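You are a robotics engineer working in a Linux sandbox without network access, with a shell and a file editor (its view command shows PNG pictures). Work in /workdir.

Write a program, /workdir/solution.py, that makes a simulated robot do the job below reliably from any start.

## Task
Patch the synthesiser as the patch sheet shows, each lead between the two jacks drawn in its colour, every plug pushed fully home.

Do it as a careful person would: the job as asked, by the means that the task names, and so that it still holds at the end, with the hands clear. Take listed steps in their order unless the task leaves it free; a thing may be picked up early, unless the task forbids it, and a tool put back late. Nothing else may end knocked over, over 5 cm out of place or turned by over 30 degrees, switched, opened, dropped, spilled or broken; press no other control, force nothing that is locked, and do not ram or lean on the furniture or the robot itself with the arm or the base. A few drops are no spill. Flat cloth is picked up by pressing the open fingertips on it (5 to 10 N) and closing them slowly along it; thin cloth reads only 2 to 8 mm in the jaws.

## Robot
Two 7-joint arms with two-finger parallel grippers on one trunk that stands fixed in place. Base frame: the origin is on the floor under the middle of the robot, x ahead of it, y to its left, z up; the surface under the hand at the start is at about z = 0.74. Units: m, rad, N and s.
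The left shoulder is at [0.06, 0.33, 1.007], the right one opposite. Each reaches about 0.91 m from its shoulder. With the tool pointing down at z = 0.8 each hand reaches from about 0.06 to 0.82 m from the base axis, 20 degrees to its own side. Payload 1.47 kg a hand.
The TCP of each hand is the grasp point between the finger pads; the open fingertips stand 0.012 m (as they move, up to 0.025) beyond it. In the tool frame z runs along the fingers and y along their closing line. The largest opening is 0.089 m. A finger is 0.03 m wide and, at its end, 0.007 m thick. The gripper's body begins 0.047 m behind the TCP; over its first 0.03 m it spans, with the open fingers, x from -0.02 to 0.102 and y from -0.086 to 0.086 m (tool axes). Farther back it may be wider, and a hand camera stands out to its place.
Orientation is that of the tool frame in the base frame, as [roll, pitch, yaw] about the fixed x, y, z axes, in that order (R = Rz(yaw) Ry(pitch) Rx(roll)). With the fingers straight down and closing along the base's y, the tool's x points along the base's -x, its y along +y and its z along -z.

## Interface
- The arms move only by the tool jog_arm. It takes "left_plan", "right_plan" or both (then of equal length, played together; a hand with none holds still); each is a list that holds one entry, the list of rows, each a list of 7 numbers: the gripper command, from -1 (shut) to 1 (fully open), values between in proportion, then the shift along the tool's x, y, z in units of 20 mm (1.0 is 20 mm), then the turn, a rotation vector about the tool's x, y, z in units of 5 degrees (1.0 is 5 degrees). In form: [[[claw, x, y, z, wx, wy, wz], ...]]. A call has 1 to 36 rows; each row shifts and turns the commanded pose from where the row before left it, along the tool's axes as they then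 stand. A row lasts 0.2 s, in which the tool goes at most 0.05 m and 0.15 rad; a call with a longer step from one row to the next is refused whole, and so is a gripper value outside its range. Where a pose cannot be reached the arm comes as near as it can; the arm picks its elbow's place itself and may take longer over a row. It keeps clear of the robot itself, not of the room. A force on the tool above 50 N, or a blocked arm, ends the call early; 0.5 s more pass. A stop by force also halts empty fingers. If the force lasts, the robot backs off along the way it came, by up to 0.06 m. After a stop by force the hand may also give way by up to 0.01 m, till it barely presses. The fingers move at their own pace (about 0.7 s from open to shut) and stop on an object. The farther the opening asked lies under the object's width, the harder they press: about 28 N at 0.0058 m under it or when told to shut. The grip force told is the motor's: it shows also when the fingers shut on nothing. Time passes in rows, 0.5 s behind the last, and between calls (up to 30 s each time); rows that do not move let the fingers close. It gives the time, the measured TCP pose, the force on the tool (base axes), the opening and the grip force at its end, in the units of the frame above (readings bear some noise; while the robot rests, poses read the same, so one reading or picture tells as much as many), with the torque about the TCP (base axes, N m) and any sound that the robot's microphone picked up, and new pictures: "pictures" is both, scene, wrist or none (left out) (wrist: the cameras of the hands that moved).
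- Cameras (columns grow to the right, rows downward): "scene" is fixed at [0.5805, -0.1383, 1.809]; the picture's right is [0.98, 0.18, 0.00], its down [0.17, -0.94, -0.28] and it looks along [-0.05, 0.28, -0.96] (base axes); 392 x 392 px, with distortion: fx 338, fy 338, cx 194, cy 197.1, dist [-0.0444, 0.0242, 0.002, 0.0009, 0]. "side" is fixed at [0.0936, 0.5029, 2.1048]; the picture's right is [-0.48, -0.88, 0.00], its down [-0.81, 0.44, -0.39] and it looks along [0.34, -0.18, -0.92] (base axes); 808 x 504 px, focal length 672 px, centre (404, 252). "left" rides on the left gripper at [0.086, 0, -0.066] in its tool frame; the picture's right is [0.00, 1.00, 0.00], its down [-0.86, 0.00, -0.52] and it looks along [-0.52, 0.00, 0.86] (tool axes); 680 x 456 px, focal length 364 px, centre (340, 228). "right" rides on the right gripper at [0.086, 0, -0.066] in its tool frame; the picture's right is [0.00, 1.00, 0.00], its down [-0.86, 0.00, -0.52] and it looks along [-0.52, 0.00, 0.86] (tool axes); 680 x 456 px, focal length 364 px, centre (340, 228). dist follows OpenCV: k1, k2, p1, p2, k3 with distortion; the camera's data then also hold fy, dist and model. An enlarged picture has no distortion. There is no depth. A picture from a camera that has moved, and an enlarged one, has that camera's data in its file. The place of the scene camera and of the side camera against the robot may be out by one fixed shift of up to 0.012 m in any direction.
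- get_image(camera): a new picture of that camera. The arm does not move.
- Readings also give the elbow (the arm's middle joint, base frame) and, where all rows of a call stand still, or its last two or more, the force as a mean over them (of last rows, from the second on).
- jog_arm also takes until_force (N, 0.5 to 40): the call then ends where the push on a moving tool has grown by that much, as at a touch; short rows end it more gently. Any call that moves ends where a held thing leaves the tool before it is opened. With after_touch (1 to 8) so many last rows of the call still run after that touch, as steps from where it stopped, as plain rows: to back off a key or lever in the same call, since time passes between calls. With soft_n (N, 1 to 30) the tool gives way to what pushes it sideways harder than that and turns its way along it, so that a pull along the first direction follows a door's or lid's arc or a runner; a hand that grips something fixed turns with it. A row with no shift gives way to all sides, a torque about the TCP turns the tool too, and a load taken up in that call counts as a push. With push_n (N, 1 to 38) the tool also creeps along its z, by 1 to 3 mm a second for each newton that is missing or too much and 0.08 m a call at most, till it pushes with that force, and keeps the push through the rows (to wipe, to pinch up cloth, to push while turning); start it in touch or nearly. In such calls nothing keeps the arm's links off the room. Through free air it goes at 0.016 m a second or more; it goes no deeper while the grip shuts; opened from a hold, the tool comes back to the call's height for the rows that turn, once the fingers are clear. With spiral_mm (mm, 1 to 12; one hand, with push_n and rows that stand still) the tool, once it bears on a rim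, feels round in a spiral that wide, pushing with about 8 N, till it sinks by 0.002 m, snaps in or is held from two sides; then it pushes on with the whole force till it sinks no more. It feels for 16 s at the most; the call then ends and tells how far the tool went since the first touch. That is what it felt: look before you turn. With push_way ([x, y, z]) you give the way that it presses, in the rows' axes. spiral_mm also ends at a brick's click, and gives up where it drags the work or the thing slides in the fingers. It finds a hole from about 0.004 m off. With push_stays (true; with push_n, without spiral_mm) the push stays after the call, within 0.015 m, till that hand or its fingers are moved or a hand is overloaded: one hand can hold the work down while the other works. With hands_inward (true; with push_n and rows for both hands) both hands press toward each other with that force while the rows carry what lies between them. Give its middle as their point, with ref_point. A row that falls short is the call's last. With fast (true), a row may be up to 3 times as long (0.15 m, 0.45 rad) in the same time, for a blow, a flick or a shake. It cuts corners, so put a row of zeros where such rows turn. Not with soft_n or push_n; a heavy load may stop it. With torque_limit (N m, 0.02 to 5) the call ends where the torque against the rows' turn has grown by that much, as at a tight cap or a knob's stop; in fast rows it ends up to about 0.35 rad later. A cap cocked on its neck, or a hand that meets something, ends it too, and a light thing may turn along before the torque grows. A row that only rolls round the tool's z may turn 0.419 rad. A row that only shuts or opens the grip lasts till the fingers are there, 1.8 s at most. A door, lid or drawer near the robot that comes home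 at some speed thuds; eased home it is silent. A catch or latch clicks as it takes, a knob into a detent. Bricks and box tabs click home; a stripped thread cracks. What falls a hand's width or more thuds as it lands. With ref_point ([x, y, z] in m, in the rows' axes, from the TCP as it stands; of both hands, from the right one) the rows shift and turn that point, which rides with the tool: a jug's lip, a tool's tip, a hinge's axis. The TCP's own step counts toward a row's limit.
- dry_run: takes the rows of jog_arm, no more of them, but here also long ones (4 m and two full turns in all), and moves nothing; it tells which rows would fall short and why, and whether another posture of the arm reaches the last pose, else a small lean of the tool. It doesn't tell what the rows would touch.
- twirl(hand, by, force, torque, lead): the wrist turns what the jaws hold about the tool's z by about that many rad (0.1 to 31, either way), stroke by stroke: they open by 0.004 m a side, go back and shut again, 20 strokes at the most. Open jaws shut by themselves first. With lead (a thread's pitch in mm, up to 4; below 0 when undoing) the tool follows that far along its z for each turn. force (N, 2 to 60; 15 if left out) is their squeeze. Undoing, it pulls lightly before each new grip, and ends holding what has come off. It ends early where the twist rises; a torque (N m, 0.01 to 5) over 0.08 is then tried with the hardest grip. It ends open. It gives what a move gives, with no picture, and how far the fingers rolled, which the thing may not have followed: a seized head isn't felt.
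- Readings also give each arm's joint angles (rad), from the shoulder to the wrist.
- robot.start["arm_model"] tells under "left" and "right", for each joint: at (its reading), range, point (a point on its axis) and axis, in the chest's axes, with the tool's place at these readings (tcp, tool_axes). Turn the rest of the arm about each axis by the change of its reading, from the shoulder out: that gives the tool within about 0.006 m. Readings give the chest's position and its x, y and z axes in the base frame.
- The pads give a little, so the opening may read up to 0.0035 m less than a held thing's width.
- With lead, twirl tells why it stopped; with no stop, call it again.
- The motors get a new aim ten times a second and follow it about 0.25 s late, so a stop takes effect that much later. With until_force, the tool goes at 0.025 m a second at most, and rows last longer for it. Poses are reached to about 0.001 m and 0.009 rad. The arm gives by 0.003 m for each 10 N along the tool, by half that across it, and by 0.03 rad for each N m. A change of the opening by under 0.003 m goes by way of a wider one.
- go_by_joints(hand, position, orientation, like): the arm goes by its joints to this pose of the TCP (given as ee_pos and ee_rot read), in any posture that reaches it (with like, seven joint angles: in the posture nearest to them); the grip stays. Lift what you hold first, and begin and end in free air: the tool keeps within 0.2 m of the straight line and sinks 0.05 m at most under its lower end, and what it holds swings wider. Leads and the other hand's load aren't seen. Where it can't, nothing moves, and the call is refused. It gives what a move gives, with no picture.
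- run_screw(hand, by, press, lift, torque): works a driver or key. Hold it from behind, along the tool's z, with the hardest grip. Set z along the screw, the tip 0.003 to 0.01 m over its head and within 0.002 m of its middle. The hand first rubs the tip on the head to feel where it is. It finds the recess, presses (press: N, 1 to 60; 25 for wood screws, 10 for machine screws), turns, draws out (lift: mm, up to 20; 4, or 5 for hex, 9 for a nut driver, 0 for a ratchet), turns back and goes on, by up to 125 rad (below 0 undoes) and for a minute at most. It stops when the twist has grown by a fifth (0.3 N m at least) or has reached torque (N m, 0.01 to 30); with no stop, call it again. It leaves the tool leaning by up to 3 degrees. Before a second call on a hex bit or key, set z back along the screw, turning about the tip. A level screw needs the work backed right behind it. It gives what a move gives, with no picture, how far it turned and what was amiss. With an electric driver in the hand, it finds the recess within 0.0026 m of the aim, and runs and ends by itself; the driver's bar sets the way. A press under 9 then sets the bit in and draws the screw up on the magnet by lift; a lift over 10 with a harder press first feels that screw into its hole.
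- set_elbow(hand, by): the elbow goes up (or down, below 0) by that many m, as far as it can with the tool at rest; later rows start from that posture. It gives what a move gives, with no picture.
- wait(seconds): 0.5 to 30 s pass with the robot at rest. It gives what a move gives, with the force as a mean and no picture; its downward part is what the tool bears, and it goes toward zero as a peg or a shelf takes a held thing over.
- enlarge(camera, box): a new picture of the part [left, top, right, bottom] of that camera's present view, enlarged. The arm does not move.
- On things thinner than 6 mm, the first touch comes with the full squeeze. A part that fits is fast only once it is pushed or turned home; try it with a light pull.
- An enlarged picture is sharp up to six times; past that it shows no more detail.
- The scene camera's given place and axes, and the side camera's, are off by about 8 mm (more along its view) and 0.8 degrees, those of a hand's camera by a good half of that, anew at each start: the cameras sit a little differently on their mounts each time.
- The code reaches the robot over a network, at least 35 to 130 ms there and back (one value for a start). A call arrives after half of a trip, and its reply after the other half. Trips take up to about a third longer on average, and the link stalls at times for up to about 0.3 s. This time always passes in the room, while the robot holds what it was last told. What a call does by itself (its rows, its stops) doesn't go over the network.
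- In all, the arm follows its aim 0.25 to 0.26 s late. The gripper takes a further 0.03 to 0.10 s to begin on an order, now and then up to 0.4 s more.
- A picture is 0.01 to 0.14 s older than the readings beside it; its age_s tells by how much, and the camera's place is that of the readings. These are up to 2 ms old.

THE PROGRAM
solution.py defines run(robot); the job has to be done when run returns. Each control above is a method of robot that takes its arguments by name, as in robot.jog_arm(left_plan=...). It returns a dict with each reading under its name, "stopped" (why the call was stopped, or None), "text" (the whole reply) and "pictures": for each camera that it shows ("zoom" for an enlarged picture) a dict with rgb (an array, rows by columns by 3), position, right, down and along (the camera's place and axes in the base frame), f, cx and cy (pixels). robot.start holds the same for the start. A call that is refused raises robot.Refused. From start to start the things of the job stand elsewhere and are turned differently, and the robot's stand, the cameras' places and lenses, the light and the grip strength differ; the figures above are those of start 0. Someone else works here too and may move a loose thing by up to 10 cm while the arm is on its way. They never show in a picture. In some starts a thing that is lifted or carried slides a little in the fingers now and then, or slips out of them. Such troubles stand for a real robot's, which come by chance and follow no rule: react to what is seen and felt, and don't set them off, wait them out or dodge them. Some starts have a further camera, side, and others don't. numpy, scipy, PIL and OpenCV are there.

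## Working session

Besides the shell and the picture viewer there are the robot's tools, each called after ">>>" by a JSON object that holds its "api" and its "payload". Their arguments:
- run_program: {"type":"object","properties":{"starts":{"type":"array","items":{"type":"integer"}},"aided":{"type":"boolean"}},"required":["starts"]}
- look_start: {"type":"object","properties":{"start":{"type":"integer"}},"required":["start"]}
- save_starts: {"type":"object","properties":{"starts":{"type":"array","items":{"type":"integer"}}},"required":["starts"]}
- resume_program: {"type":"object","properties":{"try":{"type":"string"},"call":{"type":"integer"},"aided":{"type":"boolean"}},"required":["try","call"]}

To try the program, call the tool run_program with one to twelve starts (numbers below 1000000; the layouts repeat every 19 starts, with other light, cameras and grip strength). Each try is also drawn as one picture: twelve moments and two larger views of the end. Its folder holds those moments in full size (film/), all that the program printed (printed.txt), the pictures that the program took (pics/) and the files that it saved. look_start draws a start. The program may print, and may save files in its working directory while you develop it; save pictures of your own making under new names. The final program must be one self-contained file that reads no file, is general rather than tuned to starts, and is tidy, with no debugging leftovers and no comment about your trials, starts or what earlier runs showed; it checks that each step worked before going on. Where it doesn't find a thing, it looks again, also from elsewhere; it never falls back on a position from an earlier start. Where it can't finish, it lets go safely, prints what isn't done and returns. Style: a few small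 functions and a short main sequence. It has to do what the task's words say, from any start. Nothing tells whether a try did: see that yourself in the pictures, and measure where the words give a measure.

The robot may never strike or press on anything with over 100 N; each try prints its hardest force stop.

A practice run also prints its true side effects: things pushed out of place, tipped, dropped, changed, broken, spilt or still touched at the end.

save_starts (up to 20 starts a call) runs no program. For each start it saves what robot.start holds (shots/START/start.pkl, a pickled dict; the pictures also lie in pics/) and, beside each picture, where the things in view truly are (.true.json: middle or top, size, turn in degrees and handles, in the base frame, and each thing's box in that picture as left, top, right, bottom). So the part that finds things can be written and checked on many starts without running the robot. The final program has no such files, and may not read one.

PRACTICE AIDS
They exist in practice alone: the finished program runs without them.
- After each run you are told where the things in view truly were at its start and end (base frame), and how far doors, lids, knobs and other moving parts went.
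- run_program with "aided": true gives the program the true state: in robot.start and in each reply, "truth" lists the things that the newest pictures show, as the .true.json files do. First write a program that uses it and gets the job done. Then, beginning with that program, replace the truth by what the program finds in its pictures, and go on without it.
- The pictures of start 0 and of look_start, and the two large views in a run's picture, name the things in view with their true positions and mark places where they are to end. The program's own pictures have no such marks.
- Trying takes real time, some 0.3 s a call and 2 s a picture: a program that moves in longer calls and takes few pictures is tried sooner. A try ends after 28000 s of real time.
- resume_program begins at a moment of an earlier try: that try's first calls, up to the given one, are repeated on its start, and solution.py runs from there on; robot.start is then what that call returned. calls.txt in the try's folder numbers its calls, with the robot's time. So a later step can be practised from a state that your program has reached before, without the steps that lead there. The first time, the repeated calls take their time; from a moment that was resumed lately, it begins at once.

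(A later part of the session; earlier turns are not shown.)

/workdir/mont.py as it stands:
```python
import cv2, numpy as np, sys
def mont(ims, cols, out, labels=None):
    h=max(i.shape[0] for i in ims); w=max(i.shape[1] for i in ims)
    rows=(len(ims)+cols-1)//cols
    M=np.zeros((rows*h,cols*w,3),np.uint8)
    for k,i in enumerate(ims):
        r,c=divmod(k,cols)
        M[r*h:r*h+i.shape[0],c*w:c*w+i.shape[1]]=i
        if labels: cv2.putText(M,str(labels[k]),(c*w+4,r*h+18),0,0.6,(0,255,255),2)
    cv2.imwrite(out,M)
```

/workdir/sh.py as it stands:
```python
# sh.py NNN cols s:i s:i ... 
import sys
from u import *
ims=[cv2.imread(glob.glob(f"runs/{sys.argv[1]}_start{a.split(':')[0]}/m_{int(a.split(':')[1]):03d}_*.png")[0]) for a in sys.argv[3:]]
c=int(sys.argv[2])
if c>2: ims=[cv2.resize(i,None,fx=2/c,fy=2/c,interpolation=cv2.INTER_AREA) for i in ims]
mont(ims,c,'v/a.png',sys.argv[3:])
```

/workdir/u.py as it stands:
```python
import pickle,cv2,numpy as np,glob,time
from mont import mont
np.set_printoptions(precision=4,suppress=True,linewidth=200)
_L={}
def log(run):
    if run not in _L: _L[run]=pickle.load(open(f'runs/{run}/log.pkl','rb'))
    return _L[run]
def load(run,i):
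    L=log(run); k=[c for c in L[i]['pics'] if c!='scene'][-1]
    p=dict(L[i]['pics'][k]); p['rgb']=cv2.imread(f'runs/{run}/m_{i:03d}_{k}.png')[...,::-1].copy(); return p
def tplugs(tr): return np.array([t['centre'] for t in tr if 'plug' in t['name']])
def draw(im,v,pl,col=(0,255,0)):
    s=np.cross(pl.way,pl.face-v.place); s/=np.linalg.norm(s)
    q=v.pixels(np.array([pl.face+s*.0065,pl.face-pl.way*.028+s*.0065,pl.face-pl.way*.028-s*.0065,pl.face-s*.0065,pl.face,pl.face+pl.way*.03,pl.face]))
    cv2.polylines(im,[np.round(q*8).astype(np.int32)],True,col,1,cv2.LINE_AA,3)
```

```bash
cd /workdir && python3 lg.py '017_start29' 28 93 | cut -c1-220; python3 sh.py 017 2 29:76 29:81 29:159 29:165
```

```text
28 survey.move t=33 r2 L(0.600,0.379,1.009) w29.5 R(0.626,-0.200,1.007) w29.5
29 lead note ('white',)
30 fetch.search.lying_plug PLUG white fit 0.51 (0.437,0.378,0.745) way (0.98,0.03,-0.17)
31 fetch.search.lying_plug PLUG white fit 0.72 (0.670,-0.137,0.751) way (-1.00,0.02,-0.05) truth-est (-3.3,-0.6,2.9)
32 fetch.search.swing t=40 r6 L(0.540,0.166,1.080) w29.5
33 fetch.search.swing t=40 r2 R(0.626,-0.200,1.019) w29.5
34 fetch.search.move t=42 r1 R(0.626,-0.200,0.933) w29.5
36 fetch.search.lying_plug PLUG white fit 0.73 (0.671,-0.172,0.751) way (-0.99,-0.00,-0.14) truth-est (-2.8,0.0,2.2)
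37 fetch.search.lying_plug PLUG white fit 0.73 (0.672,-0.137,0.747) way (-0.99,0.03,-0.13) truth-est (-5.4,-1.0,6.1)
38 fetch.move t=47 r5 R(0.651,-0.172,0.829) w23.5
40 fetch PLUG white fit 0.72 (0.671,-0.172,0.751) way (-0.99,0.00,-0.12) truth-est (-2.9,0.0,2.5)
41 fetch.move t=51 r3 R(0.648,-0.172,0.777) w23.5
42 fetch.feel t=52 r3 R(0.650,-0.172,0.773) w23.5 TOUCH
43 fetch.move t=53 r2 R(0.650,-0.172,0.774) w23.5
44 fetch.pinch.grip t=54 r3 R(0.650,-0.171,0.774) w6.3
45 fetch.move t=56 r6 R(0.651,-0.173,1.103) w6.3
46 present.move t=61 r13 R(0.682,-0.138,1.154) w6.3
47 take.swing t=64 r8 L(0.594,-0.128,1.255) w29.5
48 take.move t=65 r3 L(0.610,-0.125,1.232) w39.8
50 take PLUG white fit 0.69 (0.664,-0.119,1.160) way (0.94,-0.00,-0.34) truth-est (0.8,-0.5,-0.2)
51 take.move t=68 r7 L(0.631,-0.118,1.173) w39.8
52 take.pinch.grip t=69 r4 L(0.631,-0.118,1.173) w12.7
53 take.grip t=70 r3 R(0.681,-0.138,1.155) w34.8
54 take.move t=71 r2 R(0.681,-0.192,1.154) w34.8
55 catch.move t=73 r6 L(0.626,-0.124,1.238) w12.7 R(0.586,-0.214,0.935) w69.9
57 catch PLUG white fit 0.74 (0.584,-0.112,0.963) way (0.05,0.10,-0.99) truth-est (0.1,-1.7,-2.3)
58 catch.move t=76 r4 R(0.585,-0.161,0.941) w69.9
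60 catch PLUG white fit 0.69 (0.584,-0.114,0.961) way (0.04,0.07,-1.00) truth-est (0.1,0.9,-0.2)
61 catch.pinch_shaft.move t=78 r4 R(0.586,-0.124,0.934) w69.9
62 pinch_shaft.pinch.grip t=79 r3 R(0.587,-0.124,0.934) w5.9
63 plug_first.move t=83 r12 L(0.576,0.272,1.026) w12.7 R(0.489,0.117,0.905) w5.9
64 insert note [([0.5762,0.2704,0.7902]),[([-0.0008,-0.,0.0352]),([-0.0032,0.,1.]),1.0],[115]]
66 plug_first.insert.relocate PANEL (-0.9,0.8,0.0) 0.74
67 plug_first.insert.move t=87 r10 L(0.577,0.269,0.870) w12.7
69 plug_first.insert.relocate PANEL (-1.7,0.2,0.0) 0.52
70 plug_first.insert.move t=90 r9 L(0.575,0.272,0.858) w12.7
71 plug_first.insert.push t=94 r16 L(0.575,0.272,0.826) w12.7 the left tool went since the first touch: [-0.0019, 0.0, -0.029] | heard: snap | stopped in row 3 (left hand): it sank and bears again, or is held from two si
72 plug_first.insert.grip t=95 r4 L(0.576,0.272,0.826) w25.8
73 insert.lift.feel t=103 r22 L(0.575,0.270,1.000) w25.8
74 take.swing t=107 r13 L(0.520,0.176,1.014) w1.2 stopped (left hand): the force on the tool passed its limit at 50 N (the readings are from after the stop); the commanded pose is now the measured one
75 take.move t=109 r8 L(0.493,0.136,1.010) w1.2 F(3,4,-3)
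77 take PLUG white fit 0.15 (0.491,0.121,0.911) way (-0.40,-0.40,-0.83) truth-est (3.4,12.1,16.6)
78 take MISHAP ('itsplugwasnotseenintherighthand',)
79 take.swing t=111 r8 L(0.489,0.134,1.037) w1.2
80 take.move t=112 r3 L(0.490,0.134,1.014) w1.2
82 take PLUG white fit 0.18 (0.487,0.146,0.931) way (0.08,-0.77,-0.63) truth-est (10.3,-14.7,-2.1)
83 take MISHAP ('itsplugwasnotseenintherighthand',)
84 let_go.grip t=119 r12 L(0.490,0.134,1.013) w1.6
85 let_go.grip t=120 r4 R(0.489,0.117,0.906) w30.0
86 let_go.rise.move t=121 r2 R(0.504,0.098,0.906) w30.0
87 rise.lift.feel t=126 r7 R(0.505,0.098,1.010) w30.0
88 unplug.straddle.swing t=131 r9 L(0.577,0.271,1.021) w1.6
89 unplug.straddle.move t=134 r7 L(0.576,0.271,0.827) w1.6 F(-2,-1,7)
90 unplug.pinch.grip t=135 r3 L(0.575,0.271,0.826) w1.6 F(-3,-2,5)
91 unplug.pinch.grip t=142 r21 L(0.575,0.270,0.828) w1.6 F(-1,1,2)
92 unplug MISHAP ('aseatedplugcouldnotbegrippedagain',)
```

View /workdir/v/a.png

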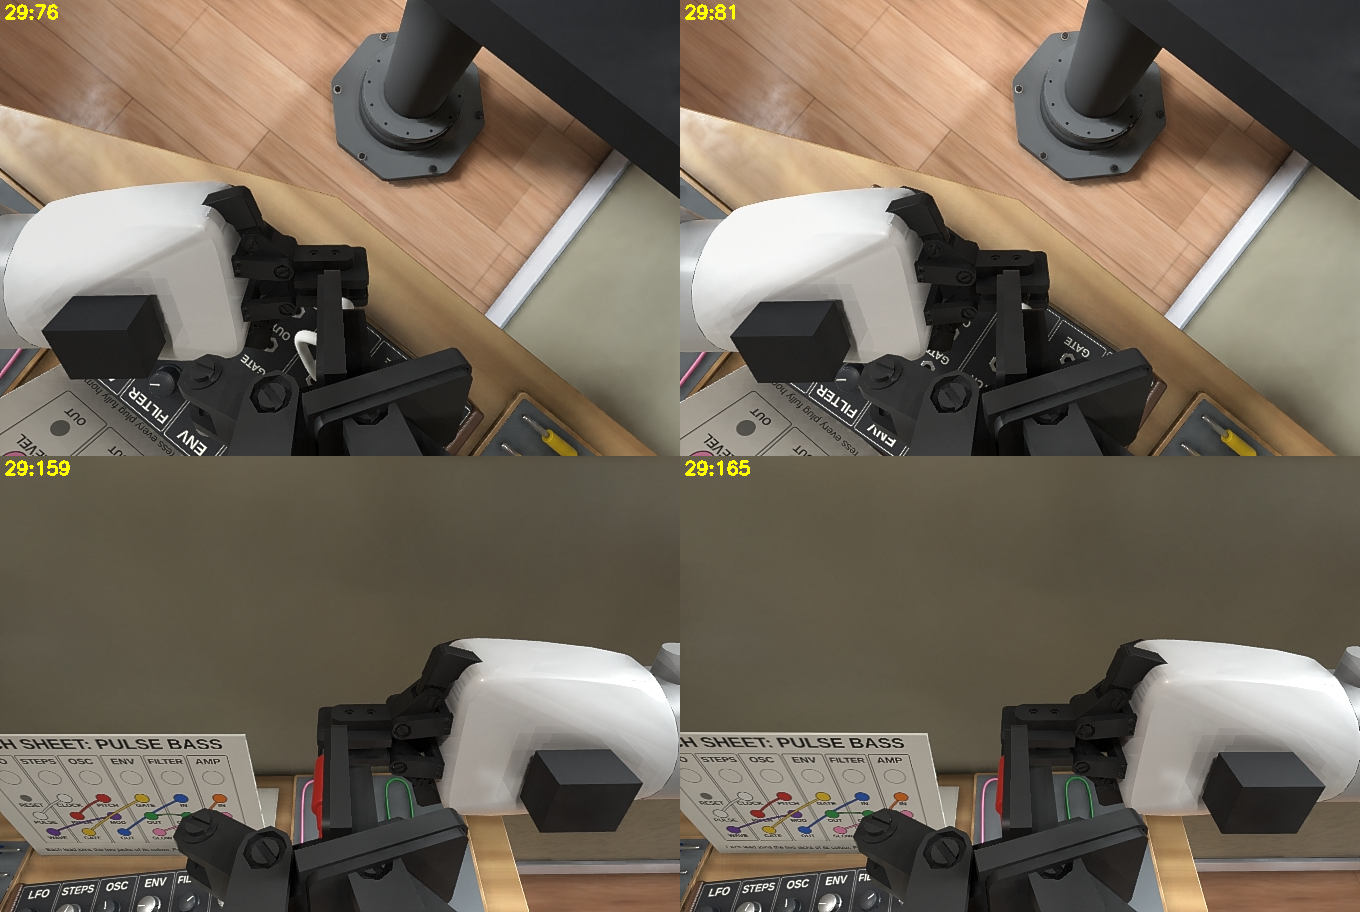

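```bash
cd /workdir && python3 lg.py '017_start26' 345 372 -q | cut -c1-330; python3 - <<'E'
from u import *
for run,idx in (('017_start29',(73,74)),('017_start26',(356,357,358))):
    L=log(run)
    for i in idx: print(run,i,L[i]['name'],L[i].get('opts'),'\n',' | '.join(l for l in L[i]['text'].split('\n') if not l.startswith(('chest','truth','right_j','right_e')))[:900])
E
ls runs/017_start29 runs/017_start29/film | head -30
```

```text
345 pinch_shaft.pinch.grip t=567 r3 R(0.541,-0.097,0.939) w6.3 q(0.1,2.0,1.6,1.6,0.5)
346 plug_first.move t=570 r9 L(0.493,0.212,1.023) w12.7 q(-0.2,2.0,-0.0,1.2,2.3) R(0.406,0.056,0.905) w6.3 q(0.2,1.7,1.2,1.8,1.3)
347 insert note [([0.4913,0.2101,0.7899]),[([0.0003,-0.,0.0341]),([-0.0022,-0.,1.]),1.0],[115]]
349 plug_first.insert.relocate PANEL (-0.0,0.2,0.0) 0.66
350 plug_first.insert.move t=574 r6 L(0.489,0.209,0.868) w12.7 q(-0.2,2.3,0.0,0.8,2.3)
352 plug_first.insert.relocate PANEL (-0.1,0.1,0.0) 0.41
353 plug_first.insert.move t=575 r6 L(0.492,0.210,0.857) w12.7 q(-0.2,2.3,0.0,0.8,2.3)
354 plug_first.insert.push t=581 r26 L(0.491,0.209,0.823) w12.7 q(-0.2,2.3,0.0,0.7,2.3) the left tool went since the first touch: [0.0, -0.0002, -0.0133] | heard: snap | stopped in row 3 (left hand): it sank and bears again, or is held from two sides; the commanded pose is now the measur
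355 plug_first.insert.grip t=582 r4 L(0.491,0.209,0.823) w25.5 q(-0.2,2.3,0.0,0.7,2.3)
356 insert.lift.feel t=589 r17 L(0.491,0.209,1.000) w25.5 q(-0.2,2.0,-0.0,1.2,2.3)
357 take.swing t=594 r11 L(0.438,0.151,0.923) w0.0 F(-4,-5,-18) q(-0.2,2.0,0.3,1.4,-0.8) stopped (left hand): the force on the tool passed its limit at 348 N (the readings are from after the stop); the commanded pose is now the measured one
358 take.move t=594 r2 L(0.472,0.141,1.054) w0.0 F(-6,-1,-12) q(-0.2,1.9,0.3,1.3,-0.8) stopped in row 1 (left hand): the arm was blocked; the commanded pose is now the measured one
359 take.move MISHAP ('amovewasstopped:stoppedinrow1(lefthand):thearmwasblocked;thecommandedposeisnowthemeasuredone',)
360 take.swing t=596 r5 L(0.409,0.068,1.033) w0.0 q(-0.2,1.9,0.5,1.5,-2.1)
361 take.move t=597 r2 L(0.410,0.069,1.008) w0.0 q(-0.2,1.9,0.6,1.5,-2.2)
363 take PLUG blue fit 0.72 (0.412,0.066,0.919) way (-0.33,-0.47,-0.82) truth-est (1.4,-1.3,1.0)
364 take.move t=600 r5 L(0.424,0.083,0.948) w0.0 F(-1,-2,3) q(-0.2,2.1,0.6,1.3,-2.3)
365 take.pinch.grip t=606 r15 L(0.424,0.083,0.948) w0.0 F(0,-1,2) q(-0.2,2.1,0.6,1.3,-2.3)
366 take.pinch.grip t=611 r17 L(0.424,0.083,0.948) w0.0 F(0,-1,3) q(-0.2,2.1,0.6,1.3,-2.3)
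367 take.move t=612 r3 L(0.409,0.068,1.008) w0.0 q(-0.2,2.0,0.5,1.5,-2.2)
368 take MISHAP ('thelefthandmissedabarrel',)
369 take.swing t=613 r2 L(0.406,0.072,1.036) w0.0 q(-0.2,1.9,0.5,1.5,-2.1)
370 take.move t=614 r2 L(0.408,0.073,1.010) w0.0 q(-0.2,2.0,0.5,1.5,-2.2)
017_start29 73 jog_arm {'left_plan': 9, 'until_force': 5} 
 time_s: 103.0 | left_ee_pos: [0.5754, 0.2703, 1.0] | left_ee_rot: [-3.128, 0.019, 2.01] | left_force: [0.3, -0.6, -0.4] | left_moment: [0.0, 0.03, 0.0] | left_grip_width: 0.0258 | left_finger_force: 0.0 | left_joint angles: [0.185, 0.147, -0.086, 1.768, 0.038, 1.229, 2.098] | left_elbow: [0.1525, 0.3128, 1.2904] | right_force: [-0.7, -0.4, 1.0] | right_moment: [-0.01, 0.0, -0.02] | right_grip_width: 0.0059 | right_finger_force: 27.0 | left joints allow a turn about the tool's z of: [5.236, -0.873]
017_start29 74 go_by_joints {'hand': 'left', 'position': [0.490750821699583, 0.13368249283445788, 1.0372800744564254], 'like': [0.1959581735152145, 0.3, 0.0, 1.5, 0.4563662774340575, 1.6250058576482247, -2.324854258729655], 'orientation': [-3.140075978302352, -0.6027946556655538, -2.451675159023098]} 
 time_s: 107.0 | left_ee_pos: [0.5199, 0.1762, 1.0141] | left_ee_rot: [2.736, -0.068, -0.998] | left_force: [-0.9, -0.4, -1.6] | left_moment: [-0.03, 0.02, 0.03] | left_grip_width: 0.0012 | left_finger_force: 0.1 | left_joint angles: [0.113, 0.225, 0.059, 1.627, 0.305, 1.553, -0.887] | left_elbow: [0.1742, 0.3146, 1.2808] | right_force: [1.1, 0.8, 1.1] | right_moment: [0.02, 0.05, -0.02] | right_grip_width: 0.0059 | right_finger_force: 26.5 | stops so far: 1, the hardest at 50 N | stopped (left hand): the force on the tool passed its limit at 50 N (the readings are from after the stop); the commanded pose is now the measured one
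017_start26 356 jog_arm {'left_plan': 9, 'until_force': 5} 
 time_s: 589.4 | left_ee_pos: [0.4915, 0.2087, 1.0005] | left_ee_rot: [-3.14, -0.007, 2.016] | left_force: [0.2, -0.2, 0.6] | left_moment: [0.03, 0.0, 0.0] | left_grip_width: 0.0255 | left_finger_force: 0.1 | left_joint angles: [0.45, -0.087, -0.168, 2.039, -0.019, 1.196, 2.306] | left_elbow: [0.0864, 0.3259, 1.3027] | right_force: [-0.3, 0.4, 1.0] | right_moment: [-0.01, 0.0, -0.01] | right_grip_width: 0.0063 | right_finger_force: 26.6 | left joints allow a turn about the tool's z of: [5.411, -0.698]
017_start26 357 go_by_joints {'hand': 'left', 'position': [0.40628543081578605, 0.07280345828008047, 1.0367592550118057], 'like': [0.3415366063333773, 0.3, 0.0, 1.5, 0.5378212196195332, 1.5186826402177602, -2.132594294251943], 'orientation': [-3.138011257939187, -0.6027870085576179, -2.3643170003846308]} 
 time_s: 593.5 | left_ee_pos: [0.4376, 0.1509, 0.9235] | left_ee_rot: [2.716, 0.092, -0.941] | left_force: [-3.5, -5.0, -18.4] | left_moment: [0.25, 0.42, -0.25] | left_grip_width: 0.0 | left_finger_force: 0.1 | left_joint angles: [0.49, 0.129, -0.213, 2.009, 0.312, 1.36, -0.766] | left_elbow: [0.1442, 0.2983, 1.2918] | right_force: [-2.1, -4.2, -0.4] | right_moment: [0.14, 0.11, -0.4] | right_grip_width: 0.0063 | right_finger_force: 26.5 | stops so far: 1, the hardest at 348 N | stopped (left hand): the force on the tool passed its limit at 348 N (the readings are from after the stop); the commanded pose is now the measured one
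017_start26 358 jog_arm {'left_plan': 8, 'fast': True} 
 time_s: 594.2 | left_ee_pos: [0.4722, 0.1414, 1.0544] | left_ee_rot: [2.869, -0.22, -0.965] | left_force: [-5.7, -1.0, -11.7] | left_moment: [-0.21, -0.39, 0.16] | left_grip_width: 0.0 | left_finger_force: 0.0 | left_joint angles: [0.473, -0.098, -0.208, 1.93, 0.339, 1.333, -0.815] | left_elbow: [0.0884, 0.3288, 1.3071] | right_force: [0.3, -2.7, -0.5] | right_moment: [0.02, 0.05, -0.23] | right_grip_width: 0.0063 | right_finger_force: 26.9 | left joints allow a turn about the tool's z of: [2.269, -3.84] | stops so far: 2, the hardest at 348 N | stopped in row 1 (left hand): the arm was blocked; the commanded pose is now the measured one
runs/017_start29:
calls.txt
film
film.png
log.pkl
m_001_left.png
m_003_left.png
m_005_left.png
m_007_left.png
m_010_right.png
m_012_right.png
m_014_right.png
m_023_right.png
m_026_left.png
m_027_right.png
m_035_right.png
m_039_right.png
m_049_left.png
m_056_right.png
m_059_right.png
m_065_left.png
m_068_left.png
m_076_left.png
m_081_left.png
m_100_right.png
m_107_left.png
m_111_left.png
m_121_right.png
m_128_left.png
m_132_left.png
```

```bash
cd /workdir && grep -n "def insert" -A32 src_v2/d_job.py | cut -c1-170; grep -n "def take" -A14 src_v2/d_job.py | cut -c1-170; sed -n 1,3p runs/017_start29/calls.txt; grep -n "10[0-9]\.[0-9] s\|10[0-9] s" runs/017_start29/calls.txt | head
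```

```text
218:    def insert(self, jack, azimuth):
219-        """Push the left hand's plug in till it snaps home, let go and rise clear."""
220-        arms = self.arms
221-        arms.move(left=self.over_jack(jack, azimuth, 0.015), step=0.025, rest=2)
222-        if not arms.holds("left") or not (self.seated or arms.holds("right")):
223-            raise Mishap("a plug slipped out on the way to its jack")
224-        find_nut(arms.look("left"), jack, 0.004)
225-        arms.move(left=self.over_jack(jack, azimuth, 0.003), step=0.006, rest=0)
226-        arms.heard.clear()
227-        arms.push("left", push_n=26, spiral_mm=7)
228-        if "snap" not in arms.heard and arms.pose("left").place[2] < self.over_jack(jack, azimuth, -0.01).place[2]:
229-            arms.push("left", push_n=36)
230-        if "snap" not in arms.heard:
231-            arms.move(left=[arms.pose("left").raised(0.04), within_reach("left", self.over_jack(jack, azimuth, 0.11))], step=0.02)
232-            raise Mishap("a plug did not go home")
233-        self.seated.append((jack, self.over_jack(jack, azimuth, -SHAFT)))
234-        arms.grip("left", 0.026)
235-        pose = arms.pose("left")
236-        arms.move(left=[pose.raised(0.07), within_reach("left", pose.raised(0.2))], step=0.03, rest=0)
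237-
238-    def unplug(self):
239-        """Draw out a lead's first plug again, so that its loose one dangles."""
240-        arms = self.arms
241-        jack, pose = self.seated[-1]
242-        self.rise()
243-        arms.swing("right", self.rest_pose("right"))
244-        arms.swing("left", within_reach("left", pose.raised(0.2)))
245-        arms.opening["left"] = 0.026
246-        arms.move(left=[pose.raised(0.07), pose], step=0.025)
247-        if not arms.pinch("left", BARREL_WIDTH):
248-            raise Mishap("a seated plug could not be gripped again")
249-        pose = arms.pose("left")
250-        self.grasp = Plug((jack - pose.place) @ pose.axes, -UP @ pose.axes)
168:    def take(self, colour):
169-        """With the left hand, take the barrel of the plug that the right hand holds."""
170-        arms, right = self.arms, self.arms.pose("right")
171-        camera_side = right.axes[:, 1] * np.sign(right.axes[2, 1])
172-        guess = right.moved(x=-0.021, z=0.012)
173-        arms.opening["left"] = 0.04
174-        watch = behind_plug(Plug(guess.place, right.axes[:, 0]), camera_side).moved(x=0.05, z=-0.04)
175-        arms.swing("left", watch.moved(x=0.015, z=-0.02))
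176-        arms.move(left=watch, rest=2)
177-        plug = find_plug([arms.look("left")], colour, guess, (0.014, 0.0005, 0.022, 0, 40), bare=False)
178-        if plug.fit < 0.4:
179-            raise Mishap(f"the {colour} plug was not seen in the right hand")
180-        goal = behind_plug(plug, camera_side)
181-        arms.move(left=[goal.moved(x=0.03, z=-0.003), goal], step=0.015, spin=0.14)
182-        if not arms.pinch("left", BARREL_WIDTH):
1 4.2 s jog_arm
2 4.3 s get_image
3 6.7 s jog_arm
54:54 103.0 s jog_arm
55:55 107.0 s go_by_joints
56:56 109.0 s jog_arm
57:57 109.1 s get_image
```

```bash
cd /workdir && cp solution.py sol_017.py && cat > solution.py <<'E'
import numpy as np, cv2
def run(robot):
    def snap(n):
        for cam,box in (('scene',[130,90,250,210]),):
            cv2.imwrite(f'q_{n}_{cam}.png',robot.enlarge(camera=cam,box=box)['pictures']['zoom']['rgb'][...,::-1])
        for cam in ('left','right'):
            cv2.imwrite(f'q_{n}_{cam}.png',robot.get_image(camera=cam)['pictures'][cam]['rgb'][...,::-1])
    snap(0)
    o=robot.go_by_joints(**{'hand': 'left', 'position': [0.490750821699583, 0.13368249283445788, 1.0372800744564254], 'like': [0.1959581735152145, 0.3, 0.0, 1.5, 0.4563662774340575, 1.6250058576482247, -2.324854258729655], 'orientation': [-3.140075978302352, -0.6027946556655538, -2.451675159023098]})
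    print(o['stopped'],o['left_grip_width'],o['left_ee_pos'])
    snap(1)
E
```

```text
(no output)
```

>>> {"api": "resume_program", "payload": {"try": "017_start29", "call": 54, "aided": true}}

```text
start 29: the program ran to its end; ended at 109 s after 7 calls; force stops 0; side effects: patch white a is still touched; picture: runs/018_start29/film.png
truly, at the start (base frame, m): synthesiser cable middle [0.773, -0.153, 0.751]; synthesiser cable plug middle [0.672, -0.138, 0.754], turned -89.0 degrees; synthesiser cable plug middle [0.673, -0.172, 0.754], turned -89.0 degrees; synthesiser cable middle [0.639, 0.491, 0.751]; synthesiser cable plug middle [0.622, 0.39, 0.754], turned 0.0 degrees; synthesiser cable plug middle [0.656, 0.39, 0.754], turned 0.0 degrees; synthesiser cable middle [0.775, -0.291, 0.751]; synthesiser cable plug middle [0.674, -0.276, 0.754], turned -89.0 degrees; synthesiser cable plug middle [0.675, -0.31, 0.754], turned -89.0 degrees; synthesiser cable middle [0.501, 0.491, 0.751]; synthesiser cable plug middle [0.484, 0.39, 0.754], turned 0.0 degrees; synthesiser cable plug middle [0.518, 0.39, 0.754], turned 0.0 degrees; synthesiser cable middle [0.708, 0.491, 0.751]; synthesiser cable plug middle [0.691, 0.39, 0.754], turned 0.0 degrees; synthesiser cable plug middle [0.725, 0.39, 0.754], turned 0.0 degrees; synthesiser cable middle [0.774, -0.222, 0.751]
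truly, at the end (base frame, m): synthesiser cable middle [0.496, 0.186, 0.931]; synthesiser cable plug middle [0.492, 0.14, 0.93], turned 48.0 degrees; synthesiser cable plug middle [0.452, 0.178, 0.796], turned 133.0 degrees; synthesiser cable middle [0.639, 0.491, 0.751]; synthesiser cable plug middle [0.622, 0.39, 0.754], turned 0.0 degrees; synthesiser cable plug middle [0.656, 0.39, 0.754], turned 0.0 degrees; synthesiser cable middle [0.775, -0.292, 0.751]; synthesiser cable plug middle [0.674, -0.276, 0.754], turned -89.0 degrees; synthesiser cable plug middle [0.674, -0.31, 0.754], turned -89.0 degrees; synthesiser cable middle [0.501, 0.491, 0.751]; synthesiser cable plug middle [0.484, 0.39, 0.754], turned 0.0 degrees; synthesiser cable plug middle [0.518, 0.39, 0.754], turned 0.0 degrees; synthesiser cable middle [0.708, 0.491, 0.751]; synthesiser cable plug middle [0.691, 0.39, 0.754], turned 0.0 degrees; synthesiser cable plug middle [0.725, 0.39, 0.754], turned 0.0 degrees; synthesiser cable middle [0.774, -0.223, 0.751]
None 0.0255 [0.4904, 0.1339, 1.037]
```

```bash
cd /workdir && ls runs/018_start29 && python3 - <<'E'
from u import *
ims=[cv2.resize(cv2.imread(f'runs/018_start29/q_{n}_{c}.png'),(500,335) if c!='scene' else (500,335)) for n in (0,1) for c in ('scene','left','right')]
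mont(ims,3,'v/a.png',['0s','0l','0r','1s','1l','1r'])
E
```

```text
calls.txt
film
film.png
pics
printed.txt
q_0_left.png
q_0_right.png
q_0_scene.png
q_1_left.png
q_1_right.png
q_1_scene.png
solution.py
```

View /workdir/v/a.png

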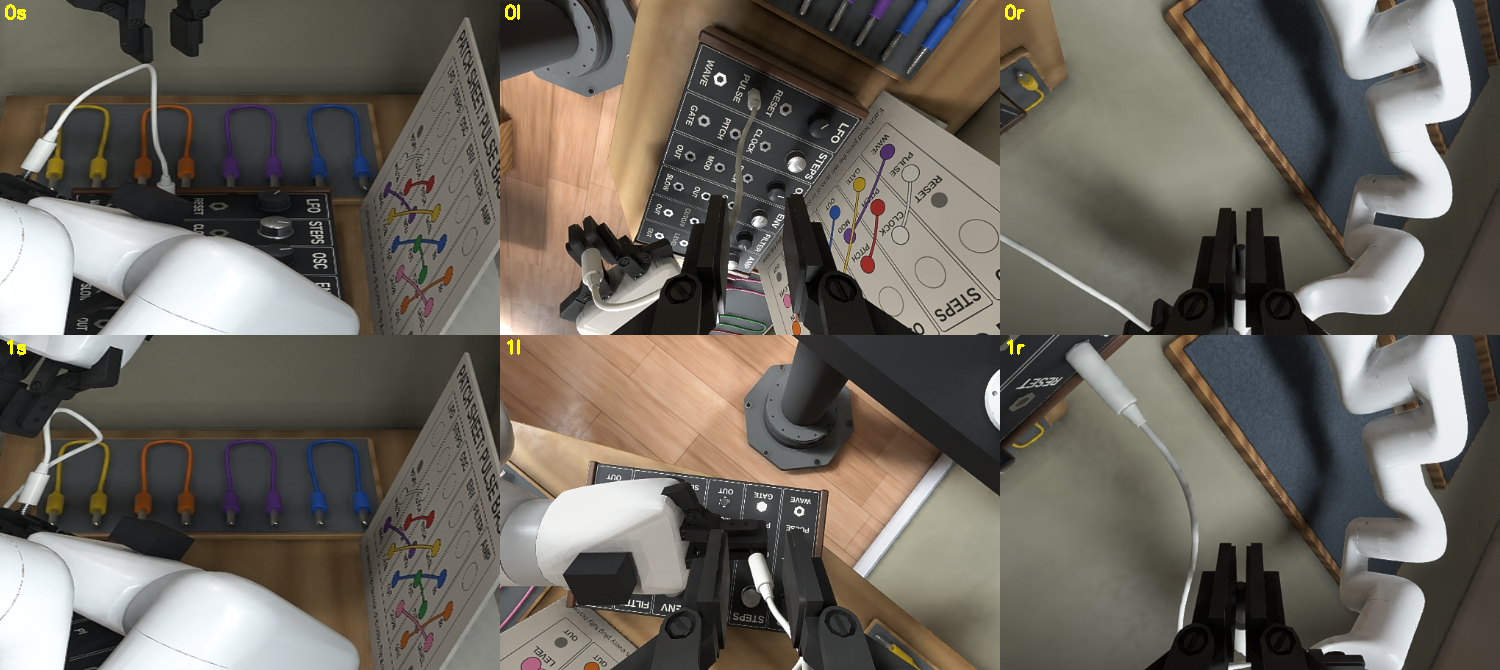

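```bash
cd /workdir && python3 lg.py '017_start14' 128 176 | cut -c1-200;  python3 - <<'E'
from u import *
ims=[];names=[]
for s,i in ((14,138),(14,139),(14,150),(20,138),(20,139),(20,146),(21,576),(21,577),(21,501)):
    im=cv2.imread(glob.glob(f'runs/017_start{s}/m_{i:03d}_*.png')[0]); ims.append(cv2.resize(im,(520,350))); names.append(f'{s}:{i}')
mont(ims,3,'v/a.png',names)
E
```

```text
128 insert note [([0.5258,0.2343,0.7902]),[([-0.0008,0.,0.0353]),([-0.0022,0.,1.]),1.0],[115]]
130 plug_first.insert.relocate PANEL (-0.6,0.6,0.0) 0.74
131 plug_first.insert.move t=219 r11 L(0.525,0.235,0.872) w13.0
133 plug_first.insert.relocate PANEL (-0.6,0.1,0.0) 0.46
134 plug_first.insert.move t=222 r10 L(0.527,0.234,0.858) w13.0
135 plug_first.insert.push t=229 r23 L(0.525,0.235,0.826) w13.0 the left tool went since the first touch: [-0.002, 0.0007, -0.0289] | heard: snap | stopped in row 3 (left hand): it sank and bears agai
136 plug_first.insert.grip t=230 r3 L(0.526,0.235,0.827) w25.4
137 insert.lift.feel t=232 r6 L(0.526,0.236,0.862) w25.0 F(2,2,-3) TOUCH
140 insert.lift.move t=234 r4 L(0.525,0.235,0.847) w25.5
141 insert.lift.feel t=235 r5 L(0.526,0.236,0.859) w25.2 F(1,2,-2) TOUCH
144 insert.lift.move t=238 r5 L(0.525,0.235,0.848) w25.5
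145 insert.lift.feel t=239 r4 L(0.526,0.237,0.864) w25.2 F(1,3,-3) TOUCH
148 insert.lift.move t=242 r7 L(0.525,0.235,0.849) w25.6
149 insert.lift.feel t=244 r4 L(0.525,0.236,0.863) w25.5 F(1,1,-2) TOUCH
152 insert.lift.move t=248 r10 L(0.525,0.234,0.847) w25.6
153 insert.lift.feel t=250 r5 L(0.526,0.236,0.867) w25.0 F(1,2,-3) TOUCH
156 insert.lift.move t=252 r5 L(0.512,0.232,0.855) w24.1 F(9,7,-3)
157 insert.lift.feel t=253 r4 L(0.510,0.232,0.860) w25.1 F(2,1,-2) TOUCH
160 insert.lift.move t=256 r4 L(0.509,0.232,0.856) w25.5
161 insert.lift.move t=260 r11 L(0.510,0.233,1.000) w25.5
162 take.swing t=266 r12 L(0.439,0.095,1.035) w25.5
163 take.move t=267 r2 L(0.439,0.096,1.010) w39.4
165 take PLUG red fit 0.87 (0.443,0.090,0.919) way (-0.34,-0.47,-0.82) truth-est (-0.1,0.8,0.8)
166 take.move t=270 r3 L(0.456,0.106,0.946) w39.4
167 take.pinch.grip t=271 r3 L(0.456,0.106,0.946) w12.9
168 take.grip t=272 r2 R(0.439,0.077,0.903) w34.9
169 take.move t=273 r2 R(0.478,0.039,0.902) w34.9
170 plug_second.move t=277 r8 L(0.565,0.185,0.964) w12.9 R(0.509,-0.268,1.020) w34.9
171 insert note [([0.5641,0.1846,0.7902]),[([0.0015,-0.,0.0341]),([0.0057,0.,1.]),1.0],[-60]]
173 plug_second.insert.relocate PANEL (-46.2,-23.4,0.0) 0.77
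174 plug_second.insert.move t=281 r8 L(0.506,0.173,0.870) w12.9
```

View /workdir/v/a.png

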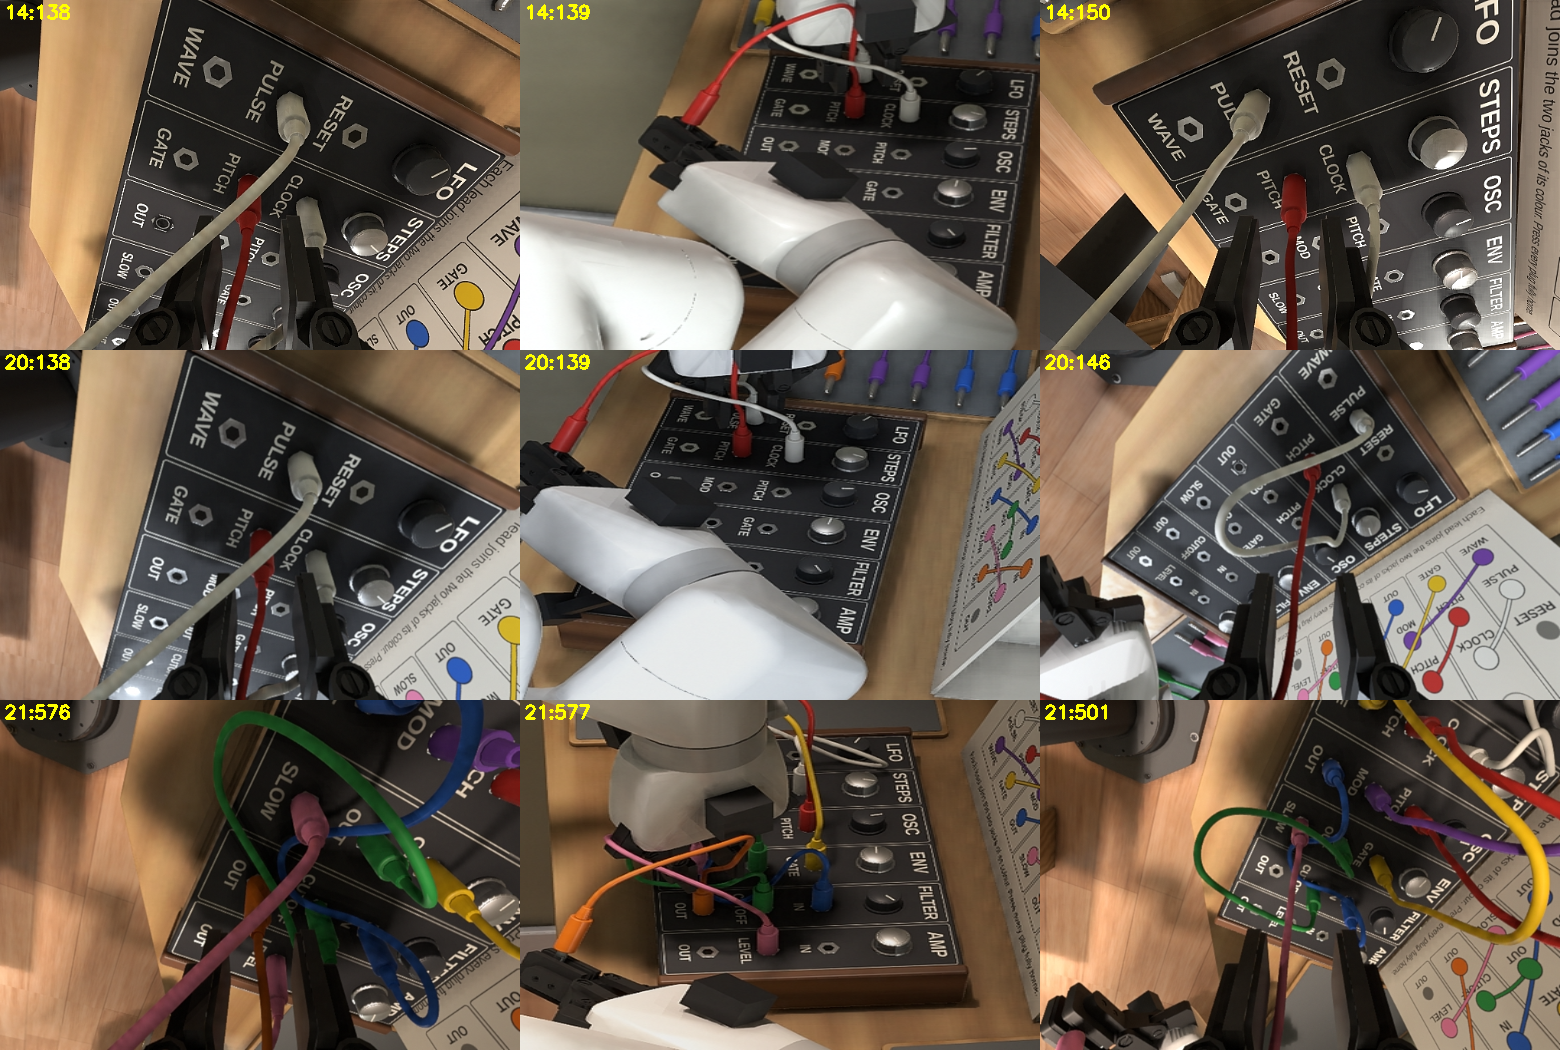

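```bash
cd /workdir && python3 lg.py '017_start20' 291 331 | cut -c1-210; python3 lg.py '017_start20' 647 684 | grep -v PANEL | cut -c1-210; python3 sh.py 017 3 20:293 20:296 20:315 20:648 20:651 20:670
```

```text
291 plug_first.move t=460 r8 L(0.477,0.223,1.024) w12.8 R(0.391,0.069,0.903) w6.1
292 insert note [([0.4771,0.2234,0.7899]),[([0.0005,0.,0.0347]),([0.0023,-0.,1.]),1.0],[115]]
294 plug_first.insert.relocate PANEL (-0.2,-0.2,0.0) 0.65
295 plug_first.insert.move t=464 r9 L(0.476,0.223,0.870) w12.8
297 plug_first.insert.relocate PANEL (-0.2,-0.1,0.0) 0.45
298 plug_first.insert.move t=466 r8 L(0.477,0.222,0.857) w12.8
299 plug_first.insert.push t=471 r18 L(0.478,0.223,0.829) w12.8 the left tool went since the first touch: [0.0007, 0.0005, -0.0154] | stopped in row 3 (left hand): it sank and bears again, or is held from two s
300 plug_first.insert.grip t=472 r5 L(0.478,0.223,0.829) w26.4
301 press_home.straddle.move t=473 r5 L(0.477,0.224,0.855) w26.4
302 insert.press_home.grip t=475 r5 L(0.477,0.224,0.855) w7.4
303 insert.press_home.feel t=479 r17 L(0.478,0.223,0.848) w8.5 F(-1,-1,5) TOUCH
304 insert.press_home.grip t=480 r6 L(0.478,0.223,0.848) w26.2
305 unplug.straddle.move t=481 r7 L(0.476,0.223,0.824) w26.2
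306 unplug.pinch.grip t=483 r5 L(0.476,0.224,0.824) w13.0 F(0,1,4)
307 press_home.unplug.move t=485 r8 L(0.477,0.224,0.860) w13.0
308 unplug.lift.feel t=490 r15 L(0.477,0.224,0.970) w13.0
309 plug_first.insert.press_home MISHAP ('aplugdidnotgohome',)
310 plug_first.move t=491 r3 L(0.477,0.223,1.024) w13.0 R(0.391,0.068,0.902) w6.1
311 insert note [([0.4771,0.2234,0.7899]),[([-0.0004,0.0003,0.0344]),([0.002,-0.0056,1.]),1.0],[115]]
313 plug_first.insert.relocate PANEL (-0.2,-0.1,0.0) 0.61
314 plug_first.insert.move t=494 r6 L(0.477,0.223,0.869) w13.0
316 plug_first.insert.relocate PANEL (-0.0,-0.2,0.0) 0.42
317 plug_first.insert.move t=496 r5 L(0.478,0.224,0.858) w13.0
318 plug_first.insert.push t=501 r21 L(0.477,0.224,0.824) w13.0 the left tool went since the first touch: [-0.0006, 0.0001, -0.0251] | stopped in row 3 (left hand): it sank and bears again, or is held from two 
319 plug_first.insert.grip t=502 r7 L(0.477,0.224,0.823) w25.5
320 press_home.straddle.move t=503 r7 L(0.478,0.224,0.856) w25.5
321 insert.press_home.grip t=504 r5 L(0.478,0.224,0.855) w9.5
322 insert.press_home.feel t=509 r16 L(0.478,0.223,0.847) w9.5 F(-2,-0,3) TOUCH
323 insert.press_home.grip t=510 r4 L(0.477,0.223,0.846) w26.7
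324 unplug.straddle.move t=511 r7 L(0.478,0.223,0.826) w26.7 F(-1,-0,3)
325 unplug.pinch.grip t=512 r5 L(0.477,0.223,0.825) w12.8
326 press_home.unplug.move t=515 r9 L(0.478,0.223,0.861) w12.8
327 unplug.lift.feel t=520 r13 L(0.477,0.224,0.969) w12.8
328 plug_first.insert.press_home MISHAP ('aplugdidnotgohome',)
329 let_go.grip t=520 r3 L(0.477,0.224,0.969) w29.4 heard: thud
330 let_go.move t=527 r14 R(0.576,-0.199,0.817) w6.1
647 insert note [([0.4777,0.1234,0.7899]),[([0.0006,-0.,0.035]),([-0.0033,0.,1.]),1.0],[115]]
650 plug_first.insert.move t=1028 r7 L(0.478,0.122,0.868) w12.8
653 plug_first.insert.move t=1030 r5 L(0.479,0.123,0.859) w12.8
654 plug_first.insert.push t=1034 r18 L(0.479,0.123,0.828) w12.8 F(-0,0,2) the left tool went since the first touch: [-0.0011, 0.0002, -0.0253] | stopped in row 3 (left hand): it sank and bears again, or is hel
655 plug_first.insert.grip t=1035 r4 L(0.478,0.123,0.827) w25.2
656 press_home.straddle.move t=1037 r5 L(0.478,0.124,0.856) w25.5
657 insert.press_home.grip t=1038 r3 L(0.478,0.124,0.856) w9.4
658 insert.press_home.feel t=1042 r15 L(0.480,0.122,0.847) w10.0 F(-9,4,28)
659 insert.press_home.grip t=1044 r9 L(0.479,0.122,0.848) w26.1
660 unplug.straddle.move t=1046 r11 L(0.481,0.125,0.816) w26.1 F(1,2,11)
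661 unplug.pinch.grip t=1048 r10 L(0.478,0.122,0.818) w13.0 F(-5,1,16)
662 press_home.unplug.move t=1050 r13 L(0.477,0.124,0.844) w12.6
663 unplug.lift.feel t=1056 r15 L(0.478,0.125,0.969) w12.6
664 plug_first.insert.press_home MISHAP ('aplugdidnotgohome',)
665 plug_first.move t=1057 r3 L(0.477,0.123,1.019) w12.6 R(0.391,-0.032,0.902) w5.7
666 insert note [([0.4777,0.1234,0.7899]),[([0.0011,-0.0003,0.0279]),([0.005,-0.0156,0.9999]),1.0],[115]]
669 plug_first.insert.move t=1060 r7 L(0.478,0.123,0.862) w12.6
672 plug_first.insert.move t=1062 r5 L(0.477,0.123,0.851) w12.6
673 plug_first.insert.push t=1067 r25 L(0.477,0.124,0.820) w12.6 F(-0,0,3) the left tool went since the first touch: [-0.0021, 0.0018, -0.0259] | stopped in row 3 (left hand): it sank and bears again, or is hel
674 plug_first.insert.grip t=1068 r6 L(0.477,0.124,0.820) w26.1
675 press_home.straddle.move t=1070 r6 L(0.477,0.125,0.855) w25.8
676 insert.press_home.grip t=1071 r3 L(0.477,0.125,0.855) w9.3
677 insert.press_home.feel t=1075 r18 L(0.478,0.124,0.849) w9.3 F(-2,1,3) TOUCH
678 insert.press_home.grip t=1077 r7 L(0.477,0.124,0.849) w25.7
679 unplug.straddle.move t=1078 r6 L(0.476,0.126,0.823) w25.7 F(0,1,2)
680 unplug.pinch.grip t=1079 r7 L(0.476,0.126,0.822) w12.8
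681 press_home.unplug.move t=1082 r12 L(0.476,0.125,0.859) w12.8
682 unplug.lift.feel t=1087 r16 L(0.476,0.125,0.970) w12.8
683 plug_first.insert.press_home MISHAP ('aplugdidnotgohome',)
```

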